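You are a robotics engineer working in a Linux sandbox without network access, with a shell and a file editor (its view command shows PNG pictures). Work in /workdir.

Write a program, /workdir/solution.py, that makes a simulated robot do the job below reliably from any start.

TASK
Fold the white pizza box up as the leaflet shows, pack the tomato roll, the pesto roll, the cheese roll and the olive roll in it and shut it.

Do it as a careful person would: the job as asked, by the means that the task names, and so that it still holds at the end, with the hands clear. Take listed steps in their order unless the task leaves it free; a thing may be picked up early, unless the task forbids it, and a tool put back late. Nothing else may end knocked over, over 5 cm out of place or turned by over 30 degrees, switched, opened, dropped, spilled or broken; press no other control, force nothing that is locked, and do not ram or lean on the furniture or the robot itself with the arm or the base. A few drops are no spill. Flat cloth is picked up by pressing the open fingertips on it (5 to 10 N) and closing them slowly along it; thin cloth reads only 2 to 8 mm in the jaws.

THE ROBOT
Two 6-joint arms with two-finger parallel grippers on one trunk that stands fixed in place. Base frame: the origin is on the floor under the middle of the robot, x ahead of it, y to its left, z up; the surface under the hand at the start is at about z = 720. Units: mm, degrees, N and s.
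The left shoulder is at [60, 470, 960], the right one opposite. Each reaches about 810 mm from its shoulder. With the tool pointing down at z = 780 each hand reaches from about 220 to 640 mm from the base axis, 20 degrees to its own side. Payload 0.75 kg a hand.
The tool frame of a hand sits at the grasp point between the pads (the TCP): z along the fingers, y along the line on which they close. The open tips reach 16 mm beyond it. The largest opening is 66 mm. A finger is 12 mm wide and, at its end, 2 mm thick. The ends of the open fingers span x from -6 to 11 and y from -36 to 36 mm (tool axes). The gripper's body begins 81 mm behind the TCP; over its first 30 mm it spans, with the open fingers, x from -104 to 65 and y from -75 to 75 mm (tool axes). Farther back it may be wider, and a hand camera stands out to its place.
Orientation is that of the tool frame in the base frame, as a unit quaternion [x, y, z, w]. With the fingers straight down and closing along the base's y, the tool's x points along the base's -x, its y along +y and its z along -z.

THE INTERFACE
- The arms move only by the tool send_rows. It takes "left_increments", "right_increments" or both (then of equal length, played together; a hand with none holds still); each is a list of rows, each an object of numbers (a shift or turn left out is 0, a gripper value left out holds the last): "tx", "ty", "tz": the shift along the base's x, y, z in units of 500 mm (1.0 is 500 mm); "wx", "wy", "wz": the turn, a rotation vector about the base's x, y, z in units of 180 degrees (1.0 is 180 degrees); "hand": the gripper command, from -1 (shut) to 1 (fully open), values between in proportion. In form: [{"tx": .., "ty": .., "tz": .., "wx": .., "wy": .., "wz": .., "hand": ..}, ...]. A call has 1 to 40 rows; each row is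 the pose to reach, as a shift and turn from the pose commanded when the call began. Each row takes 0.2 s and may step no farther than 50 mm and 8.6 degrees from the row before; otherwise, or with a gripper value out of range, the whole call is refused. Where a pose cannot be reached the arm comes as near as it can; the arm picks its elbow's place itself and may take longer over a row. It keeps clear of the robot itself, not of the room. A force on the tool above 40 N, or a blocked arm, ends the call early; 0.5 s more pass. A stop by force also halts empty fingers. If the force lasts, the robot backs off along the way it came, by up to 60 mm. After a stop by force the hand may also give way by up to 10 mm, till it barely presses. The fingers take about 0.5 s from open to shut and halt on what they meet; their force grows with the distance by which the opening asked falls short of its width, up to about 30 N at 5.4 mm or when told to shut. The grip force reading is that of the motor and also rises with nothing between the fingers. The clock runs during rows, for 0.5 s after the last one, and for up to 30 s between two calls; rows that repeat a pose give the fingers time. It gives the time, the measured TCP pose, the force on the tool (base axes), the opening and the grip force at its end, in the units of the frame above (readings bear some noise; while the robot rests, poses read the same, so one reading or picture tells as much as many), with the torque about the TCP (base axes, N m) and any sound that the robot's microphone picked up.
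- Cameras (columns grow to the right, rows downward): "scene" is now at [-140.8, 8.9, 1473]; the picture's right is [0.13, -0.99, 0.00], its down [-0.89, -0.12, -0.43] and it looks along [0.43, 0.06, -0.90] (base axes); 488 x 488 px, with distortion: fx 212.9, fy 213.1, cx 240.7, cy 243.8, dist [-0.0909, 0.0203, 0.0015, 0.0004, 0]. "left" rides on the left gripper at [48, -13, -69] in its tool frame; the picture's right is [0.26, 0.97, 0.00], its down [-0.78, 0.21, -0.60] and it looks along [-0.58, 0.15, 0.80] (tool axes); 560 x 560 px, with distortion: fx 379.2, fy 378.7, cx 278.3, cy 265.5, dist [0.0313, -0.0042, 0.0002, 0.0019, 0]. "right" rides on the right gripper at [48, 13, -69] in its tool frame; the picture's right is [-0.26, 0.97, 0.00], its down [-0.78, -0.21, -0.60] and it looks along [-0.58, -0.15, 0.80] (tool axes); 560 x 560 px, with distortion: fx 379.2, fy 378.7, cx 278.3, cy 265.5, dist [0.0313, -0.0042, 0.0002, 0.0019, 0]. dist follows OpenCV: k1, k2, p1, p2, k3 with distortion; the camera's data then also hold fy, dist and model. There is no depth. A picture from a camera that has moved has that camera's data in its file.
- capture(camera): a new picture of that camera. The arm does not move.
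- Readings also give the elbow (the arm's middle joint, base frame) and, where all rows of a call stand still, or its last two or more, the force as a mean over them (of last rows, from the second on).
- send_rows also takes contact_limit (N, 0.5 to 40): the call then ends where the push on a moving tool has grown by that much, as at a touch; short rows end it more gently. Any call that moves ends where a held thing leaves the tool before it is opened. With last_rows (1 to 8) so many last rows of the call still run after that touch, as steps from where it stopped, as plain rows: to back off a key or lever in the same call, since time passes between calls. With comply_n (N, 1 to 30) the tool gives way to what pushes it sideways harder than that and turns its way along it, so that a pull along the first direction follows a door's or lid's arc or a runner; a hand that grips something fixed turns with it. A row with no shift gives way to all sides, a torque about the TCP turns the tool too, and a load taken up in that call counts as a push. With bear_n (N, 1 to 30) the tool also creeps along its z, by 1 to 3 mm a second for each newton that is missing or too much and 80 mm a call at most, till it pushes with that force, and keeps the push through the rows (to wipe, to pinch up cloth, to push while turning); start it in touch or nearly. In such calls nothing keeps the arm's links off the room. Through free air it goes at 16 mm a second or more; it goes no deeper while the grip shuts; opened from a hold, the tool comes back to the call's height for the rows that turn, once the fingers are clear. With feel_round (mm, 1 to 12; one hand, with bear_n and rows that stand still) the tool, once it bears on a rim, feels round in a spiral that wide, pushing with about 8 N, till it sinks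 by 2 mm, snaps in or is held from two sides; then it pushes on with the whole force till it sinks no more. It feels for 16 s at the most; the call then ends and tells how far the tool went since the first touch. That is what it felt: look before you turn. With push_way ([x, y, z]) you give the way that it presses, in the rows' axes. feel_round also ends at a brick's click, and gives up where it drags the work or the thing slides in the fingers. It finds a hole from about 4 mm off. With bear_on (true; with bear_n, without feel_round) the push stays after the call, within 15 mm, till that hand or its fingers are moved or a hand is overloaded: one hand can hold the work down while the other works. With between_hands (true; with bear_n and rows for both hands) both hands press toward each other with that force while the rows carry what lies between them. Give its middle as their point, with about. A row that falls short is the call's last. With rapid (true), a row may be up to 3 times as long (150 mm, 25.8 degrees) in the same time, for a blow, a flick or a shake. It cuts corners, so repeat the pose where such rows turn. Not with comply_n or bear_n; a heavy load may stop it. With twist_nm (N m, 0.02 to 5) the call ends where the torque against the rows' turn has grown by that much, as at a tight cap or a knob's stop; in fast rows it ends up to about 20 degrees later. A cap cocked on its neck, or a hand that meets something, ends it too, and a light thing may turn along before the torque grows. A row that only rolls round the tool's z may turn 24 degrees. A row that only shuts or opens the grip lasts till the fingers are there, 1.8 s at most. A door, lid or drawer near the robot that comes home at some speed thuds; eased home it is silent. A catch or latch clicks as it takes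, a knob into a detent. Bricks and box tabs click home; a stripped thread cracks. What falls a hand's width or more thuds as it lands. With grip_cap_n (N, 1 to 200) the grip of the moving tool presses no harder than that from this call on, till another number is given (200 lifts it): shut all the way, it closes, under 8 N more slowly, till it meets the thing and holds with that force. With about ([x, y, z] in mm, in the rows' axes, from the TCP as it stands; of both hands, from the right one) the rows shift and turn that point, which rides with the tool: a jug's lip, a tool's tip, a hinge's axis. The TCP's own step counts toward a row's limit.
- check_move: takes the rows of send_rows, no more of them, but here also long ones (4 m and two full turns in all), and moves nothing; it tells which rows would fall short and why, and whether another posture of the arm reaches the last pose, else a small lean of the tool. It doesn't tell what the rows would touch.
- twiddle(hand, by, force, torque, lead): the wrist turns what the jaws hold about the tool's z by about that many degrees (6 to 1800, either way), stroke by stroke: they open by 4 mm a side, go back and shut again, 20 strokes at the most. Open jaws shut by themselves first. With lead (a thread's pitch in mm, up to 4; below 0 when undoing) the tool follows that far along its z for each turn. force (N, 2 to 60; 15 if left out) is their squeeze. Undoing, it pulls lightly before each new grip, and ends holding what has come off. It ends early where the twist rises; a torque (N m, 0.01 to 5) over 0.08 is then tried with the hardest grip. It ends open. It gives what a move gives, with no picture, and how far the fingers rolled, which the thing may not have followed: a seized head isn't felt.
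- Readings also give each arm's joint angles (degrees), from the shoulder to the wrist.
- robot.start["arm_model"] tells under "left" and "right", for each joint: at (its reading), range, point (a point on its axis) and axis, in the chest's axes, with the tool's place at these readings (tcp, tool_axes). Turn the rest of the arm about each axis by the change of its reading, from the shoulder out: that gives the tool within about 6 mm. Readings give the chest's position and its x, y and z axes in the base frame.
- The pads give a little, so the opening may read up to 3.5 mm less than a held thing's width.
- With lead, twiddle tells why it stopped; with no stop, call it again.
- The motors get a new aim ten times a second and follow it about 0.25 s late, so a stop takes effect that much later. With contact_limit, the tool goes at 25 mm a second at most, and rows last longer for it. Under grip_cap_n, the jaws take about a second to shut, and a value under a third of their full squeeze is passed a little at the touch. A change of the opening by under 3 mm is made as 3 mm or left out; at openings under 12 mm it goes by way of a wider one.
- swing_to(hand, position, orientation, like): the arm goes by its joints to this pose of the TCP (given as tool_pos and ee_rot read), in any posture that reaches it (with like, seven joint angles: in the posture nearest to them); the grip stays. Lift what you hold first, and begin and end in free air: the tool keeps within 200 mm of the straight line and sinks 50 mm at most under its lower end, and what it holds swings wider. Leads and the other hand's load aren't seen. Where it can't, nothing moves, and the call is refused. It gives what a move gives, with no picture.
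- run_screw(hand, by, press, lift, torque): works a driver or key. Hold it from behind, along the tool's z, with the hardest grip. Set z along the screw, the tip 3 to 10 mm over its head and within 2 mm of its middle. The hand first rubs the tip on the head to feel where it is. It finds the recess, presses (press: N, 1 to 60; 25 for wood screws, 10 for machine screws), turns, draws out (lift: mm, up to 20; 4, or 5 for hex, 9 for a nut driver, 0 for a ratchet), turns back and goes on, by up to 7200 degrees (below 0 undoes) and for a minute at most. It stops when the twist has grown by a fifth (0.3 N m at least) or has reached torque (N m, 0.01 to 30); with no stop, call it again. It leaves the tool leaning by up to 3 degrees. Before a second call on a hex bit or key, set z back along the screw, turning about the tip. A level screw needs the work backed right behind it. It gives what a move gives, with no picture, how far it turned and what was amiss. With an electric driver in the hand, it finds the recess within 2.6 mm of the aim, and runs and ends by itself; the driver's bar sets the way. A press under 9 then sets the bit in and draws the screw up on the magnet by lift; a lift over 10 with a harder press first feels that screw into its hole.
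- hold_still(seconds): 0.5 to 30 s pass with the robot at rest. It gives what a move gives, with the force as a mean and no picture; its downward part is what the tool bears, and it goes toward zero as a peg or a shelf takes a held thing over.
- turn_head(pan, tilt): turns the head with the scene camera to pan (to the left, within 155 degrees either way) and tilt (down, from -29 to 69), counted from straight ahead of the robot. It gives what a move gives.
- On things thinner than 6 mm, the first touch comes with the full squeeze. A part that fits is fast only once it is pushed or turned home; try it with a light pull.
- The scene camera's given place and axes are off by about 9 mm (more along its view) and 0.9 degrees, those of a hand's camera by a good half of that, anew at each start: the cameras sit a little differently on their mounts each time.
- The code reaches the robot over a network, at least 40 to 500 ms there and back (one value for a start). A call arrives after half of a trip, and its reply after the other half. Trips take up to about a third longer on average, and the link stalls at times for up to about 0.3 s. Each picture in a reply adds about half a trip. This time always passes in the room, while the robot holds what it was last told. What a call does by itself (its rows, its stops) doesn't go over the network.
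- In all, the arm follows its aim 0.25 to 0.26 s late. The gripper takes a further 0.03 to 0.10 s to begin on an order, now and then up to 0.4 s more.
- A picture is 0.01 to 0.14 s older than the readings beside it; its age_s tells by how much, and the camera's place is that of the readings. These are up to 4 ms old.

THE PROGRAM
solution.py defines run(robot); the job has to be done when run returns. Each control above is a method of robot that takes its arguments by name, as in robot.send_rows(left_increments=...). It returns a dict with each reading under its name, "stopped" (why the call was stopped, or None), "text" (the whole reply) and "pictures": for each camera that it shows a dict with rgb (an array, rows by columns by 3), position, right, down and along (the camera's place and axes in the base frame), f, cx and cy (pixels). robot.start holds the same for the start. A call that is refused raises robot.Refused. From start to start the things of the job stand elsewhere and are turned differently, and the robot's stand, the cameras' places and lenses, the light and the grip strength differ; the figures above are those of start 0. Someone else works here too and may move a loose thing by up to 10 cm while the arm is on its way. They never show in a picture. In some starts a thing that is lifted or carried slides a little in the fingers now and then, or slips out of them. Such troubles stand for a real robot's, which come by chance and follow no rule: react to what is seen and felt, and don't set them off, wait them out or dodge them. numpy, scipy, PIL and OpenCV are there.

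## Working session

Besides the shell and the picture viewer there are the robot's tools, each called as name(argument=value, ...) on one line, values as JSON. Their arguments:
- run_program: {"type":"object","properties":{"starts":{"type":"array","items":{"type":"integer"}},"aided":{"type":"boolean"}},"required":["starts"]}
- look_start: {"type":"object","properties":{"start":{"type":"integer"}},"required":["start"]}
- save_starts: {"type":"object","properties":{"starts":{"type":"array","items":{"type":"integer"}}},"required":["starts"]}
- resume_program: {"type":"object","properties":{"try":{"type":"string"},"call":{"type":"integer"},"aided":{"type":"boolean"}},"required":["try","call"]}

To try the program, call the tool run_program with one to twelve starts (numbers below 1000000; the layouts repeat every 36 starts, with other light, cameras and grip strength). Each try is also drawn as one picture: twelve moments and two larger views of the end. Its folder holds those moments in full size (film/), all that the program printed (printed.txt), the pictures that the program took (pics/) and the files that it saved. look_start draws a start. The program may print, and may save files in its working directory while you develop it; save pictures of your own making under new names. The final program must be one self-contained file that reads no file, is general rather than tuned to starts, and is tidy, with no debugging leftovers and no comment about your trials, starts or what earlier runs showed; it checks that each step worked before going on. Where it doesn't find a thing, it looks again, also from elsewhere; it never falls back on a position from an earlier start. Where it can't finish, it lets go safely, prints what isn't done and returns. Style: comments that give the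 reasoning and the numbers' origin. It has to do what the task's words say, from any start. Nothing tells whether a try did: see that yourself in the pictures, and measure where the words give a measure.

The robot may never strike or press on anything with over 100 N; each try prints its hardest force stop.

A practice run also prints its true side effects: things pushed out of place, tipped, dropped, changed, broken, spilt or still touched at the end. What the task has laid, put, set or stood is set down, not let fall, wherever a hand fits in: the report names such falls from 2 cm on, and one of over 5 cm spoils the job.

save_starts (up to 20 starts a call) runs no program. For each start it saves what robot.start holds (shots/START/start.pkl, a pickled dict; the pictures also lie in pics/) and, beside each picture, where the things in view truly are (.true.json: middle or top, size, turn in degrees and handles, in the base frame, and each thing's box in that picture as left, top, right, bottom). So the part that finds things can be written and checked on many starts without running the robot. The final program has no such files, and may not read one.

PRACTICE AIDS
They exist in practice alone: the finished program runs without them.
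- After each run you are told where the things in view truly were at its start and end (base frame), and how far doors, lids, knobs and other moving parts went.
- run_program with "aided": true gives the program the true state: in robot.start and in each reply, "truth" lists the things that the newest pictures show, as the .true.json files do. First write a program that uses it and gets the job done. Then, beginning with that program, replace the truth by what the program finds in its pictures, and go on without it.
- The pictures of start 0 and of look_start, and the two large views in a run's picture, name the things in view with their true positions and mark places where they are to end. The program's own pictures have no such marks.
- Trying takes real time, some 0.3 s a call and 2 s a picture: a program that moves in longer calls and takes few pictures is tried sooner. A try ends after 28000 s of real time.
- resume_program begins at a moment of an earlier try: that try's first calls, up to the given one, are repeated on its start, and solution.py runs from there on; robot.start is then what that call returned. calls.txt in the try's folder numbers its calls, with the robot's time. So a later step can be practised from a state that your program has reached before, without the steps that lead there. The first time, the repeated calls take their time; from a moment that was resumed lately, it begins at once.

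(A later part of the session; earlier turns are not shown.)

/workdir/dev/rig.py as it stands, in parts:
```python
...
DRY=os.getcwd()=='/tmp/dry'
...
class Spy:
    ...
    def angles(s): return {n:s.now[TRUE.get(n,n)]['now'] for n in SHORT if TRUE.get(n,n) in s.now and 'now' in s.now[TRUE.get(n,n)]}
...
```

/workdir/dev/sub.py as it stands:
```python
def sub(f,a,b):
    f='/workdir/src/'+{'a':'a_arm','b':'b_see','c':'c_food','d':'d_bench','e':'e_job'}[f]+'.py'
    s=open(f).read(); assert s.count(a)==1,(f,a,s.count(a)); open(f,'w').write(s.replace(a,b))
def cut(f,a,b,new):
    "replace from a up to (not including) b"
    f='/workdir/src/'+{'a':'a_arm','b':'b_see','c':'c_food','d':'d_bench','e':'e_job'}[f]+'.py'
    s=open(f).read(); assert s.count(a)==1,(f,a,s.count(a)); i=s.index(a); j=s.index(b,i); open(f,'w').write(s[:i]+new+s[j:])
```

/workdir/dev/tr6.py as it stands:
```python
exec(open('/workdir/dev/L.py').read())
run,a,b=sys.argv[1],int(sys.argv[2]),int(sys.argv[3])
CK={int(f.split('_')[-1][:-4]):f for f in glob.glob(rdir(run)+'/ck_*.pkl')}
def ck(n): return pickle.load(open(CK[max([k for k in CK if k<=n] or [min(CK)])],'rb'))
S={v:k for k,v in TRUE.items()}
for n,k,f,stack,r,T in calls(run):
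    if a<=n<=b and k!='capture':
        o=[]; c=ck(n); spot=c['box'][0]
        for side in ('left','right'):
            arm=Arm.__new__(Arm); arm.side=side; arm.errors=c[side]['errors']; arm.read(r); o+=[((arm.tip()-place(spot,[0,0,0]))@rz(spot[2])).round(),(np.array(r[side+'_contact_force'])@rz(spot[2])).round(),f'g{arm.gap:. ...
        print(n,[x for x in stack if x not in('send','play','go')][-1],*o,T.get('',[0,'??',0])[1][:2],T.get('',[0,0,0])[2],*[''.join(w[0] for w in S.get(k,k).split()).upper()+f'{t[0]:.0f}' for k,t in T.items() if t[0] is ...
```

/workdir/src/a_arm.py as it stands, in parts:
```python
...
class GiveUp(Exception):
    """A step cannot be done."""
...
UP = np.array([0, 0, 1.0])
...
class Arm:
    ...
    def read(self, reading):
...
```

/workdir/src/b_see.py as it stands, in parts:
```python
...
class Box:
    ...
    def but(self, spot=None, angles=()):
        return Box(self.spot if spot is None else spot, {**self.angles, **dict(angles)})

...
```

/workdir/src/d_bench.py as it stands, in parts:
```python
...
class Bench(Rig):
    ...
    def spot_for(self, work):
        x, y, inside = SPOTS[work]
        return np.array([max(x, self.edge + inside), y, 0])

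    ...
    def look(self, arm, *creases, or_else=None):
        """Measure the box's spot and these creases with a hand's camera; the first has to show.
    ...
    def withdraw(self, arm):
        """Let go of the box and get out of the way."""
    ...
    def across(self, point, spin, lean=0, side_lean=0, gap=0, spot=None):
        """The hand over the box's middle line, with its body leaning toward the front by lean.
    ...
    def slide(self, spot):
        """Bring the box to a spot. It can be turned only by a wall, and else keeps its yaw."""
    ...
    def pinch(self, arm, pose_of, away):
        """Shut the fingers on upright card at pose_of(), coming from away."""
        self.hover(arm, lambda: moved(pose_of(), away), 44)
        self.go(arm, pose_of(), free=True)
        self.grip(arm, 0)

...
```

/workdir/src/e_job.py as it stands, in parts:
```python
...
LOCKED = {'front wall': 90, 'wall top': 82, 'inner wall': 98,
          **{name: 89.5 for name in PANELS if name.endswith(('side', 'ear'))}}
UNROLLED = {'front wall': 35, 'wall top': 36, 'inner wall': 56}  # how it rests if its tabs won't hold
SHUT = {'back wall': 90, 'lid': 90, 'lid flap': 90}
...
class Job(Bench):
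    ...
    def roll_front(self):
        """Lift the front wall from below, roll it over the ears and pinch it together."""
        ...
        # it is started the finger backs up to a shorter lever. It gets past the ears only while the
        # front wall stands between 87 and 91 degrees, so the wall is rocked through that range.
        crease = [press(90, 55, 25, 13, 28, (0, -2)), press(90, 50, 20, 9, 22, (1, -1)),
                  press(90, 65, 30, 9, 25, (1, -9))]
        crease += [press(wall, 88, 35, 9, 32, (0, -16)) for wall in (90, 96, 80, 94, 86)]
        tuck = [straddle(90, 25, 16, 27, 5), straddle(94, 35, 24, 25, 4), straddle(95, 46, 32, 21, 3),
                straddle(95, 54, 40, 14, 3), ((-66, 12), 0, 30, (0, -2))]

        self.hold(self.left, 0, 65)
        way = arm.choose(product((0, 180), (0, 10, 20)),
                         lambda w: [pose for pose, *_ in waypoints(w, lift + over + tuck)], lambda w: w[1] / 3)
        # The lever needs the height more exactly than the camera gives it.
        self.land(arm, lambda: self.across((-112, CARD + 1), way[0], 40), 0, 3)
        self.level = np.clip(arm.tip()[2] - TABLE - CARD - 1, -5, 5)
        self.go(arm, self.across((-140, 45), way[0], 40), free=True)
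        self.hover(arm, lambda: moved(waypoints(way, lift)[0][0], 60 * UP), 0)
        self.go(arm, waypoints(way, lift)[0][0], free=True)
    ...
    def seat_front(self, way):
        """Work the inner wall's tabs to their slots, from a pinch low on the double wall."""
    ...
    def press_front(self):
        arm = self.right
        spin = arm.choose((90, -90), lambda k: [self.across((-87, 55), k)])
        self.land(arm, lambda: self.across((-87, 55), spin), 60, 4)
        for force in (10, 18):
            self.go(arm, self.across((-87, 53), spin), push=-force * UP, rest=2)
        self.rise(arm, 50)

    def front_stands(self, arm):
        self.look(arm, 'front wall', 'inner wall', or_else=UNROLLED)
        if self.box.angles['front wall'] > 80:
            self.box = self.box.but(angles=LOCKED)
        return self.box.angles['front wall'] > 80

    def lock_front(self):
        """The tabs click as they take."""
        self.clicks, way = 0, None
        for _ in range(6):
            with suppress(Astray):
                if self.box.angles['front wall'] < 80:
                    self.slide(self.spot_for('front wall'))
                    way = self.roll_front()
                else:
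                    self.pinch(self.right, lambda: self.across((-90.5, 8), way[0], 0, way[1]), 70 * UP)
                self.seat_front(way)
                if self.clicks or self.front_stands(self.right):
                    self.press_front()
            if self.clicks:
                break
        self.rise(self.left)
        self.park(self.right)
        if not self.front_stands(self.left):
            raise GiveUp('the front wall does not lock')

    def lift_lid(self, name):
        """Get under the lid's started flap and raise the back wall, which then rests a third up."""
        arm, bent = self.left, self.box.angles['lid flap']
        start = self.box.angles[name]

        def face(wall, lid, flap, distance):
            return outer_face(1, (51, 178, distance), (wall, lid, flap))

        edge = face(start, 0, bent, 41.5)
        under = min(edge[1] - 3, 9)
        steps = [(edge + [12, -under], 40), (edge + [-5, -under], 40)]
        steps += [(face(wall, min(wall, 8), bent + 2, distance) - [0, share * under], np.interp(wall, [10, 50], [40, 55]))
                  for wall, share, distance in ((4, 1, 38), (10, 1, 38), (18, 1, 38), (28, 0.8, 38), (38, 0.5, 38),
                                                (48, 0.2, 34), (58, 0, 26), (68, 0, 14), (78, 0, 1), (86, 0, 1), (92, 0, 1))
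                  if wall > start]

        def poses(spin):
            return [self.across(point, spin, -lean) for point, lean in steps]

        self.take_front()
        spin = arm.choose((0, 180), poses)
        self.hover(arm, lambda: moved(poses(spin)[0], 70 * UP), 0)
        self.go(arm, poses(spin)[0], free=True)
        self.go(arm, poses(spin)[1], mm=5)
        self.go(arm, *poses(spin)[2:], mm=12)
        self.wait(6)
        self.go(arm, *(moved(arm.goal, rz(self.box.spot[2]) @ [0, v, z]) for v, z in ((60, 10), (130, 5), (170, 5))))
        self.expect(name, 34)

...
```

```bash
cd /workdir; python3 - <<'E'
exec(open('/workdir/dev/sub.py').read())
cut('e',"    def front_stands(self, arm):","    def lift_lid(self, name):",
'''    def lock_front(self):
        """The tabs click as they take."""
        self.clicks, way = 0, None
        for _ in range(5):
            with suppress(Astray):
                if way is None:
                    self.slide(self.spot_for('front wall'))
                    way = self.roll_front()
                else:
                    self.pinch(self.right, lambda: self.across((-90.5, 8), way[0], 0, way[1]), 70 * UP)
                self.seat_front(way)
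                self.press_front()
                for arm in self.arms:
                    self.withdraw(arm)
                self.look(self.left, *() if self.clicks else ('front wall', 'inner wall'),
                          or_else=None if self.clicks else UNROLLED)
                if self.clicks or self.box.angles['front wall'] < 80:
                    break
        if self.box.angles['front wall'] < 80:
            raise GiveUp('the front wall does not lock')
        self.box = self.box.but(angles=LOCKED)

''')
sub('e',"""                self.look(self.left, *() if self.clicks else ('front wall', 'inner wall'),
                          or_else=None if self.clicks else UNROLLED)
                if self.clicks or self.box.angles['front wall'] < 80:
                    break
""","""                if self.clicks:
                    self.look(self.left)
                    break
                self.look(self.left, 'front wall', 'inner wall', or_else=UNROLLED)
                if self.box.angles['front wall'] < 80:
                    break
""")
sub('e',"UNROLLED = {'front wall': 35, 'wall top': 36, 'inner wall': 56}","UNROLLED = {'front wall': 50, 'wall top': 38, 'inner wall': 68}")
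E
grep -n "FBE" runs/101_start45/printed.txt | head -2; python3 dev/tr6.py 101:45 333 400 'right back ear' | cut -c1-130 | awk '{print $1,$2,$NF}' | uniq -f2 | head; P=2 dev/dryall; grep -c "DRY OK" /tmp/dry.out; grep -i -E "FAIL|Error" /tmp/dry.out | cut -c1-250
```

```text
4:== lock_front ck395 t760 [397.0, 73.0] y2 FW89 WT91 IW88 FS90 FBE82 NS90 NBE88
5:END [397.0, 73.0] y2 FBE82 NBE88
334 travel FBE88
346 touch_down FBE83
359 trace FBE82
378 seat_front CLICKCLICK
379 seat_front FBE82
0
```

```bash
cd /workdir; cat dev/dryall; cat dev/dry2.py; sleep 120; cat /tmp/dry.out | cut -c1-200; python3 dev/tr6.py 101:45 342 347 'right back ear' | cut -c1-130
```

```text
#!/bin/bash
cd /workdir; cat src/*.py dev/rig.py > /tmp/sol_dry.py
seq 0 35 | SOL=/tmp/sol_dry.py xargs -P${P:-1} -I{} sh -c 'python3 dev/dry2.py {} 2>&1 | grep -E "FAILED|WARN|Error" | sed "s/^/{}: /"' > /tmp/dry.out 2>&1; echo done >> /tmp/dry.out
"""Kinematic dry run of the new program: vision is replaced by the expected outcome."""
import sys,pickle,os,json,glob
sys.path.insert(0,'/workdir/dev')
from dry import Mock
s=sys.argv[1]; st=pickle.load(open(f'/workdir/shots/{s}/start.pkl','rb'))
T={t['name']:t for f in glob.glob(f'/workdir/shots/{s}/pics/*.true.json') for t in json.load(open(f))['things']}
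os.makedirs('/tmp/dry',exist_ok=True); os.chdir('/tmp/dry')
exec(compile(open(os.environ.get('SOL','/workdir/solution.py')).read(),'solution','exec'))
RESUME=LAST=None; VERBOSE=False
ROLLPOS=[np.array(T[k+' roll']['centre'],float) for k in ROLLS]; PACKED=[]
def cal(self,arm):
    if arm is self.left: b=T['white pizza box']; self.box=Box(np.add([*b['centre'][:2],b['yaw']],eval(os.environ.get('OFF','0'))))
    n=0
    for p in islice(self.viewpoints(arm,place(self.box.spot,[0,-20,0])),7): self.move_to(arm,p); n+=1
    if n<7: print('DRY WARN few views',arm.side,n)
Bench.calibrate=cal
Bench.find_table_edge=lambda self:setattr(self,'edge',int(os.environ.get('EDGE') or {0:290,5:298,14:298,20:298,26:302,29:286,33:286,19:342,21:338,34:342}.get(int(s),242)))
def look(self,arm,*creases,or_else=None):
    if or_else is SHUT: self.box=self.box.but(angles=or_else)
    self.move_to(arm,next(self.viewpoints(arm,self.box.crease(creases[0] if creases else 'floor')[0])))
    if creases and self.box.angles[creases[0]]<1: self.expect(creases[0],15)
Bench.look=look
Bench.shoot=lambda self,arm:None
Bench.hover=lambda self,arm,pose_of,opening:self.move_to(arm,pose_of(),opening)
def lab(self): self.move_to(self.right,next(self.viewpoints(self.right,place(self.board,[0,0,12]))))
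Bench.look_at_board=lab
def find_rolls(view,middle,reach): return [('tomato',middle)] if reach==60 else []
Job.packed_rolls=lambda self:(self.look(self.right),list(PACKED))[1]
def nxt(self): self.look_at_board(); return [place(self.board,[45*(-1)**k,45*(-1)**(k//2),12]) for k in range(len(PACKED),4)]
Job.loose_rolls=nxt
_mr=Job.move_roll
def mr(self,source,slot,others): Arm.gap=property(lambda a:47,lambda a,v:0); _mr(self,source,slot,others); del Arm.gap; PACKED.append(place(self.box.spot,[*slot,3])); return True
Job.move_roll=mr
_sf=Job.seat_front
def sf(self,*a): _sf(self,*a); self.clicks=2
Job.seat_front=sf
m=Mock(st); run(m); print('DRY OK',m.n,'calls',round(m.t),'s')
26:  survey_box(F1) survey_board(F1)DRY WARN few views right 6
done
342 travel [ 6. 58. 74.] [ 13. -15.  -5.] g66 [ -60. -546.  284.] [13.  0.  3.] g66 [395.0, 71.0] 0.0 FBE88 
344 land [ 8. 60. 29.] [ 2. -4.  6.] g66 [ -60. -546.  284.] [12.  1.  2.] g66 [395.0, 71.0] 0.0 FBE88 
345 touch_down [ 4. 66. 11.] [ 3. -4.  5.] g66 [ -60. -546.  284.] [13.  1.  1.] g66 [395.0, 71.0] 0.0 FBE88 
346 touch_down [ 0. 69.  3.] [ 4. -5.  6.] g66 [ -60. -546.  284.] [13. -0.  3.] g66 [395.0, 71.0] 0.0 FBE83 
347 touch_down [ 0. 69.  2.] [ 2. -4. 14.] g66 [ -60. -546.  284.] [12.  1.  2.] g66 [395.0, 71.0] 0.0 FBE83 
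```

```bash
cd /workdir; sed -i 's/self.hold(self.left, 0, 65)/self.hold(self.left, -5, 54)/' src/e_job.py; cp -r src dev/keep/src_103; dev/mk -
```

```text
(no output)
```

run_program(starts=[72,73,77,78,79,80,82,86], aided=true)

```text
start 72: the program ran to its end; ended at 1378 s after 680 calls; force stops 7, the hardest at 43 N; side effects: roll board was pushed out of place; picture: runs/103_start72/film.png
truly, at the start (base frame, mm): white pizza box middle [465.0, 350.0, 721.0], turned 6.0 degrees; tomato roll middle [543.0, -3.0, 742.0], turned -38.0 degrees; white pizza box inside top [465.0, 351.0, 723.0], turned 6.0 degrees; pesto roll middle [472.0, 52.0, 742.0], turned 42.0 degrees; cheese roll middle [484.0, -79.0, 742.0], turned 122.0 degrees; olive roll middle [413.0, -23.0, 742.0], turned -158.0 degrees; white pizza box left side middle [341.0, 337.0, 721.0], turned to 0.0 degrees (shut 90.0, open 0.0); white pizza box left front ear middle [353.0, 218.0, 721.0], turned to -0.0 degrees (shut 90.0, open 0.0); white pizza box left back ear middle [330.0, 456.0, 721.0], turned to 0.0 degrees (shut 90.0, open 0.0); white pizza box front wall middle [477.0, 230.0, 721.0], turned to -0.0 degrees (shut 90.0, open 0.0); serving board middle [478.0, -13.0, 726.0], turned -38.0 degrees; white pizza box wall top middle [480.0, 202.0, 721.0], turned to -0.0 degrees (shut 90.0, open 0.0); white pizza box back wall middle [453.0, 469.0, 721.0], turned to -0.0 degrees (shut 90.0, open 0.0); white pizza box inner wall middle [483.0, 173.0, 721.0], turned to -0.0 degrees (shut 90.0, open 0.0); white pizza box right side middle [589.0, 362.0, 721.0], turned to 0.0 degrees (shut 90.0, open 0.0); white pizza box right front ear middle [601.0, 243.0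, 721.0], turned to -0.0 degrees (shut 90.0, open 0.0)
truly, at the end (base frame, mm): white pizza box middle [479.0, -77.0, 721.0], turned -1.0 degrees; tomato roll middle [523.0, -30.0, 733.0], turned 32.0 degrees; white pizza box inside top [479.0, -75.0, 723.0], turned -1.0 degrees; pesto roll middle [440.0, -27.0, 733.0], turned 104.0 degrees; cheese roll middle [525.0, -101.0, 733.0], turned -137.0 degrees; olive roll middle [440.0, -103.0, 733.0], turned -135.0 degrees; white pizza box left lid wing middle [384.0, -3.0, 842.0], turned to 86.7 degrees (shut 90.0, open 0.0); white pizza box left side middle [379.0, -76.0, 747.0], turned to 89.1 degrees (shut 90.0, open 0.0); white pizza box lid flap middle [479.0, -30.0, 945.0], turned to 21.7 degrees (shut 90.0, open 0.0); white pizza box left back ear middle [409.0, 13.0, 747.0], turned to 93.3 degrees (shut 90.0, open 0.0); white pizza box lid middle [480.0, 16.0, 846.0], turned to 56.5 degrees (shut 90.0, open 0.0); white pizza box wall top middle [478.0, -168.0, 773.0], turned to 87.7 degrees (shut 90.0, open 0.0); white pizza box back wall middle [480.0, 32.0, 742.0], turned to 54.0 degrees (shut 90.0, open 0.0); white pizza box inner wall middle [478.0, -164.0, 748.0], turned to 91.5 degrees (shut 90.0, open 0.0); white pizza box front wall middle [478.0, -172.0, 747.0], turned to 89.4 degrees (shut 90.0, open 0.0); white pizza box right lid wing middle [575.0, -5.0, 842.0], turned to 86.6 degrees (shut 90.0, open 0.0)
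truly, parts that move: white pizza box left side turns from 90 (shut) to 0 (open) degrees: 0 at the start, 0 to 141.2 on the way, 89.1 at the end; white pizza box left front ear turns from 90 (shut) to 0 (open) degrees: -0 at the start, -9.6 to 154.7 on the way, 89.6 at the end; white pizza box left back ear turns from 90 (shut) to 0 (open) degrees: 0 at the start, -9.8 to 158 on the way, 93.3 at the end; white pizza box front wall turns from 90 (shut) to 0 (open) degrees: -0 at the start, -2.3 to 92.9 on the way, 89.4 at the end; white pizza box wall top turns from 90 (shut) to 0 (open) degrees: -0 at the start, -0.2 to 97.7 on the way, 87.7 at the end; white pizza box back wall turns from 90 (shut) to 0 (open) degrees: -0 at the start, -0.4 to 91.2 on the way, 54 at the end; white pizza box inner wall turns from 90 (shut) to 0 (open) degrees: -0 at the start, -0 to 109.2 on the way, 91.5 at the end; white pizza box right side turns from 90 (shut) to 0 (open) degrees: 0 at the start, 0 to 149.5 on the way, 89.1 at the end
 NFE86
  ! 332 ['lock_front', 'roll_front'] stopped in row 3 (right hand): the held thing left the tool; []
 roll_front(F35)  ! 345 ['lock_front', 'seat_front']  ['heard: click, click']
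 seat_front(F31) 362lookl [5 6 0];
== lock_front ck362 t716 [382.0, 69.0] y-2 FW89 WT90 IW90 FS90 FFE90 FBE88 NS89 NFE90 NBE88
  ! 373 ['fold', 'nip'] stopped in row 17 (left hand): the force on the tool passed  []
 nip(F29 max10) 378lookl [7 6 1] LF9/nan; 382lookr [3 1 0]; 388lookl [6 5 1]; nip(F32 max44) 404lookl [6 6 1] LF19/nan; 407lookl [6 7 1]; lift_lid(F29 max0) 417lookl [7 6 1] BW34/34 L-1/nan LF23/nan;
== raise_back ck417 t826 [417.0, 37.0] y-1 FW90 WT90 IW91 BW34 FS90 FFE90 FBE90 NS89 NFE90 NBE90
 420lookl [7 6 1]; bend(F24 max150) 432lookl [8 8 1] FWG88/nan BW34/nan; 435lookl [6 7 0]; bend(F28 max152) 447lookl [9 8 1] NWG87/nan BW34/nan; 450lookl [6 5 1]; 452lookl [8 8 1] LF1/2 BW33/nan; bend(F22 max128) 463lookl [ 4 10  1] LF78/75;
== fold_lid_flaps ck467 t962 [415.0, 11.0] y-1 BW33 L-1 LF75 FWG88 NWG87
 469lookr [ 2 -1  1]; 472board [ 404. -304.  -39.] [392.0, -309.0]; move_roll(F28) 488lookr [2 0 1]; 493board [ 396. -306.  -38.] [392.0, -309.0]; move_roll(F29) 509lookr [ 2 -1  1]; 512board [ 403. -305.  -39.] [392.0, -309.0]; move_roll(F27) 528lookr [ 1 -1  1]; 533board [ 395. -307.  -38.] [392.0, -309.0]; move_roll(F25) 549lookr [ 2 -1  1];
== pack ck550 t1095 [415.0, 11.0] y-1 FW89 WT89 IW91 BW33 LF75 FS90 FFE90 NS89 NFE90 NBE90
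 552lookl [6 6 1] BW33/33 L-1/-1 LF78/nan; 556lookr [ 1 -2  1];  ! 568 ['close_lid', 'lower'] stopped in row 1 (left hand): the force on the tool passed i []
  ! 569 ['close_lid', 'lower'] stopped in row 2 (left hand): the force on the tool passed i []
  ! 574 ['close_lid', 'lower'] stopped in row 1 (left hand): the force on the tool passed i []
 close_lid(F36) 594lookl [7 8 0] L56/54 BW48/50 LF35/22; 598lookr [ 2 -2  0]; 600lookl [7 5 0]; 604lookr [ 2 -2  0]; survey_box 621lookl [6 4 1]; 625lookl [5 6 1] BW46/50 L58/53 LF54/22; 629lookr [ 2 -3  1];  ! 637 ['close_lid', 'trace'] stopped in row 35 (left hand): the force on the tool passed  []
 close_lid(F23) 667lookl [ 6 34  1] L95/56 BW84/53 LF90/22;
== shut ck667 t1350 [433.0, -71.0] y2 BW53 L56 LF22 FWG87 FBE92 NS89 NWG87 NFE90 NBE93
 675lookl [7 3 1]; 679lookl [6 6 1];
FAILED 680 GiveUp('the left hand cannot reach [489. -26. 790.]') ['put_board_back:1813', 'slide:1156', 'g:1865', 'drag_box:1180', 'choose:328'] [479.0, -77.0] y-1 FW89 WT88 IW92 BW54 L56 LF22 NS89 NWG87 NFE90 NBE93

start 73: the program ran to its end; ended at 561 s after 226 calls; force stops 0; side effects: roll board was pushed out of place; pizza box front is still touched; pizza box inner is still touched; picture: runs/103_start73/film.png
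truly, at the start (base frame, mm): white pizza box middle [388.0, 190.0, 721.0], turned 5.0 degrees; tomato roll middle [343.0, -262.0, 742.0], turned -176.0 degrees; white pizza box inside top [388.0, 192.0, 723.0], turned 5.0 degrees; pesto roll middle [433.0, -256.0, 742.0], turned -96.0 degrees; cheese roll middle [337.0, -166.0, 742.0], turned -16.0 degrees; olive roll middle [427.0, -160.0, 742.0], turned 64.0 degrees; serving board middle [385.0, -211.0, 726.0], turned -176.0 degrees; teal gym shorts middle [659.0, -324.0, 754.0], its own corners (two of the hem, then the upper outer ends) [[613.0, -314.0, 721.0], [622.0, -443.0, 721.0], [726.0, -442.0, 725.0], [752.0, -294.0, 722.0]], the middle of its top edge [679.0, -400.0, 721.0], 18% lying open; white pizza box left side middle [264.0, 179.0, 721.0], turned to 0.0 degrees (shut 90.0, open 0.0); white pizza box front wall middle [399.0, 71.0, 721.0], turned to -0.0 degrees (shut 90.0, open 0.0); white pizza box left front ear middle [275.0, 59.0, 721.0], turned to -0.0 degrees (shut 90.0, open 0.0); white pizza box wall top middle [402.0, 42.0, 721.0], turned to -0.0 degrees (shut 90.0, open 0.0); white pizza box inner wall middle [404.0, 14.0, 721.0], turned to -0.0 degrees (shut 90.0, open 0.0); white pizza box left back ear middle [254.0, 298.0, 721.0], turned to 0.0 degrees (shut 90.0, open 0.0); white pizza box back wall middle [378.0, 309.0, 721.0], turned to -0.0 degrees (shut 90.0, open 0.0); white pizza box right side middle [513.0, 201.0, 721.0], turned to 0.0 degrees (shut 90.0, open 0.0)
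truly, at the end (base frame, mm): white pizza box middle [420.0, 224.0, 722.0], turned -1.0 degrees; tomato roll middle [340.0, -319.0, 742.0], turned -176.0 degrees; white pizza box inside top [420.0, 225.0, 723.0], turned -1.0 degrees; cheese roll middle [333.0, -223.0, 742.0], turned -16.0 degrees; olive roll middle [423.0, -217.0, 742.0], turned 64.0 degrees; white pizza box wall top middle [418.0, 75.0, 721.0], turned to -0.0 degrees (shut 90.0, open 0.0); white pizza box front wall middle [418.0, 104.0, 721.0], turned to -0.0 degrees (shut 90.0, open 0.0); white pizza box inner wall middle [417.0, 47.0, 721.0], turned to 0.1 degrees (shut 90.0, open 0.0); white pizza box right front ear middle [526.0, 103.0, 747.0], turned to -14.4 degrees (shut 90.0, open 0.0); white pizza box left front ear middle [295.0, 106.0, 728.0], turned to 0.1 degrees (shut 90.0, open 0.0); white pizza box right side middle [520.0, 222.0, 747.0], turned to 87.6 degrees (shut 90.0, open 0.0); white pizza box left side middle [296.0, 226.0, 728.0], turned to 13.8 degrees (shut 90.0, open 0.0); white pizza box left back ear middle [298.0, 345.0, 728.0], turned to 0.2 degrees (shut 90.0, open 0.0); white pizza box back wall middle [422.0, 344.0, 722.0], turned to -0.0 degrees (shut 90.0, open 0.0); white pizza box right back ear middle [529.0, 340.0, 747.0], turned to -14.7 degrees (shut 90.0, open 0.0); pizza box leaflet middle [715.0, 186.0, 853.0], turned -97.0 degrees
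truly, parts that move: white pizza box left side turns from 90 (shut) to 0 (open) degrees: 0 at the start, 0 to 38.7 on the way, 13.8 at the end; white pizza box front wall turns from 90 (shut) to 0 (open) degrees: -0 at the start, -0 to 0.1 on the way, -0 at the end; white pizza box left front ear turns from 90 (shut) to 0 (open) degrees: -0 at the start, -0 to 0.2 on the way, 0.1 at the end; white pizza box wall top turns from 90 (shut) to 0 (open) degrees: -0 at the start, -0 to -0 on the way, -0 at the end; white pizza box inner wall turns from 90 (shut) to 0 (open) degrees: -0 at the start, -0 to 0.1 on the way, 0.1 at the end; white pizza box left back ear turns from 90 (shut) to 0 (open) degrees: 0 at the start, 0 to 0.2 on the way, 0.2 at the end; white pizza box back wall turns from 90 (shut) to 0 (open) degrees: -0 at the start, -0.4 to -0 on the way, -0 at the end; white pizza box right side turns from 90 (shut) to 0 (open) degrees: 0 at the start, 0 to 149 on the way, 87.6 at the end
 survey_box survey_board 20cal [ 0.1  0.3 -0.2 -2.8 -0.1 -1.2] [393.1 196.6   5.7]; 35cal [ 0.2  0.1  0.2 -0.  -1.3  0.5] [389.8 192.    5.2]; edge 226.0;
== get_ready ck37 t66 [388.0, 190.0] y5 
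 39board [ 389. -200.    4.] [385.0, -211.0]; 41board [ 390. -202.    4.] [385.0, -211.0]; drag_board(F27) 55board [ 387. -259.    4.] [381.0, -268.0];
== make_room ck56 t92 [388.0, 190.0] y5 
 58lookl [5 7 1]; drag_box(F21) 69lookl [4 7 0]; nip(F32 max37) 85lookl [5 7 0] FS14/16; sweep(F28 max149) 102lookl [5 6 1] FS88/89 FFE-18/-14 FBE-15/-15; carry_by_side(F13) 114lookl [4 8 0]; nip(F39 max39) 130lookl [4 6 0] NS13/14; carry_by_side(F28) 140lookl [4 7 1]; sweep(F30 max14) 156lookl [4 7 1] NS14/14 NFE1/0 NBE-1/0; sweep(F19 max14) 166lookl [4 7 1] NS14/14 NFE1/0 NBE-1/0; sweep(F19 max14) 176lookl [4 7 1] NS14/14 NFE1/0 NBE-1/0; sweep(F19 max14) 186lookl [4 7 1] NS14/14 NFE1/0 NBE-0/0; sweep(F19 max14) 196lookl [4 7 1] NS14/14 NFE1/0 NBE-1/0; sweep(F19 max14) 206lookl [4 7 1] NS14/14 NFE1/0 NBE-1/0; sweep(F19 max14) 216lookl [4 7 1] NS14/14 NFE1/0 NBE-0/0; sweep(F19 max14) 226lookl [4 6 1] NS14/14 NFE1/0 NBE-0/0;
FAILED 226 GiveUp('the near side does not stay folded') ['raise_sides:1449', 'fold:1305'] [420.0, 224.0] y-1 FS88 FFE-14 FBE-15 NS14

start 77: the program ran to its end; ended at 1279 s after 610 calls; force stops 2, the hardest at 40 N; side effects: none; picture: runs/103_start77/film.png
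truly, at the start (base frame, mm): white pizza box middle [475.0, 231.0, 721.0], turned -15.0 degrees; tomato roll middle [432.0, -131.0, 742.0], turned 129.0 degrees; white pizza box inside top [476.0, 233.0, 723.0], turned -15.0 degrees; pesto roll middle [489.0, -200.0, 742.0], turned -151.0 degrees; cheese roll middle [506.0, -70.0, 742.0], turned -71.0 degrees; olive roll middle [563.0, -139.0, 742.0], turned 9.0 degrees; white pizza box left front ear middle [324.0, 147.0, 721.0], turned to -0.0 degrees (shut 90.0, open 0.0); white pizza box front wall middle [444.0, 115.0, 721.0], turned to -0.0 degrees (shut 90.0, open 0.0); white pizza box wall top middle [437.0, 87.0, 721.0], turned to -0.0 degrees (shut 90.0, open 0.0); white pizza box inner wall middle [430.0, 60.0, 721.0], turned to -0.0 degrees (shut 90.0, open 0.0); white pizza box left side middle [355.0, 263.0, 721.0], turned to 0.0 degrees (shut 90.0, open 0.0); serving board middle [497.0, -135.0, 726.0], turned 129.0 degrees; white pizza box right front ear middle [565.0, 83.0, 721.0], turned to -0.0 degrees (shut 90.0, open 0.0); white pizza box left back ear middle [386.0, 378.0, 721.0], turned to 0.0 degrees (shut 90.0, open 0.0); white pizza box right side middle [596.0, 199.0, 721.0], turned to 0.0 degrees (shut 90.0, open 0.0); white pizza box back wall middle [506.0, 347.0, 721.0], turned to -0.0 degrees (shut 90.0, open 0.0)
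truly, at the end (base frame, mm): white pizza box middle [417.0, 140.0, 721.0], turned -2.0 degrees; white pizza box back wall middle [420.0, 236.0, 747.0], turned to 87.7 degrees (shut 90.0, open 0.0); white pizza box lid middle [417.0, 148.0, 769.0], turned to 94.5 degrees (shut 90.0, open 0.0); white pizza box left lid wing middle [322.0, 148.0, 749.0], turned to 88.0 degrees (shut 90.0, open 0.0); white pizza box left side middle [318.0, 144.0, 747.0], turned to 89.6 degrees (shut 90.0, open 0.0)
truly, parts that move: white pizza box left front ear turns from 90 (shut) to 0 (open) degrees: -0 at the start, -11.1 to 154.3 on the way, 89.6 at the end; white pizza box front wall turns from 90 (shut) to 0 (open) degrees: -0 at the start, -1.4 to 92 on the way, 89.4 at the end; white pizza box wall top turns from 90 (shut) to 0 (open) degrees: -0 at the start, -0.1 to 97.7 on the way, 88.6 at the end; white pizza box inner wall turns from 90 (shut) to 0 (open) degrees: -0 at the start, -0 to 109.4 on the way, 90.6 at the end; white pizza box left side turns from 90 (shut) to 0 (open) degrees: 0 at the start, 0 to 141.3 on the way, 89.6 at the end; white pizza box right front ear turns from 90 (shut) to 0 (open) degrees: -0 at the start, -36.4 to 149.7 on the way, 89.6 at the end; white pizza box left back ear turns from 90 (shut) to 0 (open) degrees: 0 at the start, -11.3 to 158 on the way, 89.9 at the end; white pizza box right side turns from 90 (shut) to 0 (open) degrees: 0 at the start, 0 to 150.3 on the way, 89.9 at the end
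425.0, 227.0] y-1 FS86 FFE-17 FBE-17 NS84 NBE-1
 carry_by_side(F25) 207lookl [ 7 -2  0]; bend(F17 max154) 224lookl [ 6 -2  0] NFE87/88; bend(F17 max158) 235lookl [ 5 -1  0] NBE90/88; bend(F21 max150) 254lookl [6 0 0] FFE88/88; bend(F21 max156) 266lookl [ 6 -1  0] FBE88/87;
== turn_in_ears ck268 t575 [406.0, 255.0] y0 FS89 FFE88 FBE87 NS83 NFE88 NBE88
 nip(F33 max25) 284lookl [ 9 -2 -1] IW6/8; nip(F33 max38) 300lookl [ 6 -1  0] IW12/16; carry_by_side(F27) 310lookl [ 7 -2  0]; 325cal [-0.3 -0.5  0.4 -0.9 -0.3  2.4] [390.5  75.8  -1. ];
== start_inner_wall ck325 t680 [385.0, 79.0] y-1 IW16 FS85 FFE88 FBE87 NS83 NFE88
  ! 346 ['roll_front', 'trace'] stopped in row 10 (right hand): the held thing left the tool []
  ! 347 ['roll_front', 'trace'] stopped in row 5 (right hand): the held thing left the tool; []
 roll_front(F36)  ! 360 ['lock_front', 'seat_front']  ['heard: click, click']
 seat_front(F33) 378lookl [ 4 -1 -1];
== lock_front ck378 t785 [384.0, 79.0] y0 FW89 WT89 IW90 FS90 FFE90 FBE87 NS89 NFE90 NBE88
 nip(F34 max33) 394lookl [4 0 0] LF12/nan; 401lookl [ 3 -1  0]; lift_lid(F18 max0) 411lookl [ 4 -1  0] BW35/34 L-1/nan LF12/nan;
== raise_back ck411 t861 [418.0, 43.0] y0 FW90 WT89 IW91 BW34 FS90 FFE90 FBE90 NS89 NFE90 NBE90
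 414lookl [ 4 -1 -1]; bend(F25 max151) 426lookl [ 5  2 -1] FWG87/nan BW35/nan; 429lookl [5 0 0]; bend(F28 max152) 440lookl [ 1 -1  0] NWG89/nan BW35/35; 443lookl [ 4 -2 -1]; 445lookl [ 4  2 -1] LF-1/0 BW34/nan; bend(F27 max128) 456lookl [ 1  2 -1] LF78/75;
== fold_lid_flaps ck460 t998 [417.0, 18.0] y0 BW33 L-1 LF75 FWG88 NWG87
 462lookr [ 5 -4 -1]; 465board [ 403. -302.   38.] [394.0, -301.0]; move_roll(F31) 481lookr [ 5 -3 -1]; 484board [ 404. -301.   38.] [394.0, -301.0]; move_roll(F31) 500lookr [ 5 -3 -1]; 503board [ 402. -303.   38.] [394.0, -301.0]; move_roll(F30) 519lookr [ 5 -3 -1]; 522board [ 403. -302.   38.] [394.0, -301.0]; move_roll(F28) 538lookr [ 4 -4 -1];
== pack ck539 t1130 [417.0, 18.0] y0 FW89 WT88 IW91 BW33 LF75 FS90 FFE90 NS89 NFE90 NBE90
 541lookl [ 5 -1 -1] BW33/33 L-1/-1 LF78/75; close_lid(F31) 580lookl [ 3 -1  0] L92/94 BW89/89 LF90/nan;
== shut ck580 t1224 [418.0, 7.0] y-2 WT89 IW91 BW89 L94 FBE90 NS90 NWG88 NFE90 NBE92
 drag_box(F26) 591lookl [ 3 -1  0]; 594board [ 395. -307.   38.] [394.0, -301.0]; drag_board(F36) 608board [ 512. -131.   39.] [510.0, -123.0];
== put_board_back ck608 t1274 [417.0, 140.0] y-2 FW89 WT89 IW91 L94 LF85 FFE90 NS90 NFE90 NBE90
END [417.0, 140.0] y-2 BW88 L94 FBE90 NS90 NWG88 NBE90

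start 78: the program ran to its end; ended at 962 s after 520 calls; force stops 3, the hardest at 43 N; side effects: roll board was pushed out of place; picture: runs/103_start78/film.png
truly, at the start (base frame, mm): white pizza box middle [422.0, 221.0, 721.0], turned 16.0 degrees; tomato roll middle [261.0, -94.0, 742.0], turned 93.0 degrees; white pizza box inside top [422.0, 222.0, 723.0], turned 16.0 degrees; pesto roll middle [265.0, -184.0, 742.0], turned 173.0 degrees; cheese roll middle [357.0, -90.0, 742.0], turned -107.0 degrees; olive roll middle [361.0, -180.0, 742.0], turned -27.0 degrees; white pizza box left front ear middle [337.0, 70.0, 721.0], turned to -0.0 degrees (shut 90.0, open 0.0); white pizza box left side middle [303.0, 185.0, 721.0], turned to 0.0 degrees (shut 90.0, open 0.0); white pizza box front wall middle [456.0, 106.0, 721.0], turned to -0.0 degrees (shut 90.0, open 0.0); white pizza box wall top middle [464.0, 78.0, 721.0], turned to -0.0 degrees (shut 90.0, open 0.0); white pizza box inner wall middle [472.0, 51.0, 721.0], turned to -0.0 degrees (shut 90.0, open 0.0); serving board middle [311.0, -137.0, 726.0], turned 93.0 degrees; white pizza box left back ear middle [269.0, 300.0, 721.0], turned to 0.0 degrees (shut 90.0, open 0.0); teal gym shorts middle [659.0, -274.0, 754.0], its own corners (two of the hem, then the upper outer ends) [[613.0, -264.0, 721.0], [622.0, -393.0, 721.0], [726.0, -393.0, 725.0], [752.0, -244.0, 722.0]], the middle of its top edge [679.0, -350.0, 721.0], 18% lying open; white pizza box right front ear middle [576.0, 141.0, 721.0], turned to -0.0 degrees (shut 90.0, open 0.0); white pizza box back wall middle [388.0, 336.0, 721.0], turned to -0.0 degrees (shut 90.0, open 0.0)
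truly, at the end (base frame, mm): white pizza box middle [374.0, 60.0, 722.0], turned -4.0 degrees; tomato roll middle [316.0, -215.0, 742.0], turned 93.0 degrees; white pizza box inside top [374.0, 62.0, 723.0], turned -4.0 degrees; pesto roll middle [322.0, -305.0, 742.0], turned 173.0 degrees; cheese roll middle [412.0, -210.0, 742.0], turned -107.0 degrees; olive roll middle [417.0, -300.0, 742.0], turned -27.0 degrees; white pizza box right back ear middle [450.0, 147.0, 747.0], turned to 87.9 degrees (shut 90.0, open 0.0); white pizza box wall top middle [367.0, -31.0, 773.0], turned to 89.6 degrees (shut 90.0, open 0.0); white pizza box back wall middle [382.0, 180.0, 722.0], turned to -0.0 degrees (shut 90.0, open 0.0); white pizza box left front ear middle [297.0, -26.0, 747.0], turned to 89.6 degrees (shut 90.0, open 0.0); white pizza box left back ear middle [309.0, 157.0, 747.0], turned to 88.1 degrees (shut 90.0, open 0.0); white pizza box lid middle [390.0, 294.0, 721.0], turned to 0.0 degrees (shut 90.0, open 0.0); white pizza box inner wall middle [367.0, -27.0, 747.0], turned to 89.6 degrees (shut 90.0, open 0.0); white pizza box left side middle [274.0, 67.0, 747.0], turned to 89.2 degrees (shut 90.0, open 0.0); white pizza box front wall middle [367.0, -34.0, 747.0], turned to 89.4 degrees (shut 90.0, open 0.0); white pizza box right lid wing middle [505.0, 289.0, 722.0], turned to 0.1 degrees (shut 90.0, open 0.0)
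truly, parts that move: white pizza box left front ear turns from 90 (shut) to 0 (open) degrees: -0 at the start, -8.4 to 156.4 on the way, 89.6 at the end; white pizza box left side turns from 90 (shut) to 0 (open) degrees: 0 at the start, 0 to 140.5 on the way, 89.2 at the end; white pizza box front wall turns from 90 (shut) to 0 (open) degrees: -0 at the start, -0.6 to 92 on the way, 89.4 at the end; white pizza box wall top turns from 90 (shut) to 0 (open) degrees: -0 at the start, -0.2 to 96.9 on the way, 89.6 at the end; white pizza box inner wall turns from 90 (shut) to 0 (open) degrees: -0 at the start, -0 to 109.3 on the way, 89.6 at the end; white pizza box left back ear turns from 90 (shut) to 0 (open) degrees: 0 at the start, -8.5 to 156.2 on the way, 88.1 at the end; white pizza box right front ear turns from 90 (shut) to 0 (open) degrees: -0 at the start, -38.9 to 156 on the way, 89.6 at the end; white pizza box back wall turns from 90 (shut) to 0 (open) degrees: -0 at the start, -0.8 to 0.1 on the way, -0 at the end
  2.] [311.0, -137.0]; drag_board(F24) 55board [ 377. -257.    3.] [367.0, -257.0];
== make_room ck56 t89 [422.0, 221.0] y16 
 58lookl [14 13  2]; drag_box(F23) 69lookl [14 12  1]; nip(F33 max12) 85lookl [14 13  1] FS11/12; sweep(F28 max151) 102lookl [14 13  2] FS89/90 FFE9/-18 FBE-18/-19; carry_by_side(F29) 114lookl [13 15  1];  ! 125 ['fold', 'nip'] stopped in row 15 (left hand): the force on the tool passed  []
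 nip(F33 max10) 130lookl [14 14  2] NS9/10;  ! 141 ['fold', 'nip'] stopped in row 16 (left hand): the force on the tool passed  []
 nip(F31 max14) 146lookl [13 15  2] NS13/13; carry_by_side(F29) 156lookl [14 14  2];  ! 167 ['fold', 'sweep'] stopped in row 29 (left hand): the force on the tool passed  []
 sweep(F29 max140) 173lookl [13 16  1] NS83/82 NFE-1/-1 NBE-2/-1;
== raise_sides ck175 t331 [413.0, 212.0] y-3 FS86 NS82 NFE-1 NBE-1
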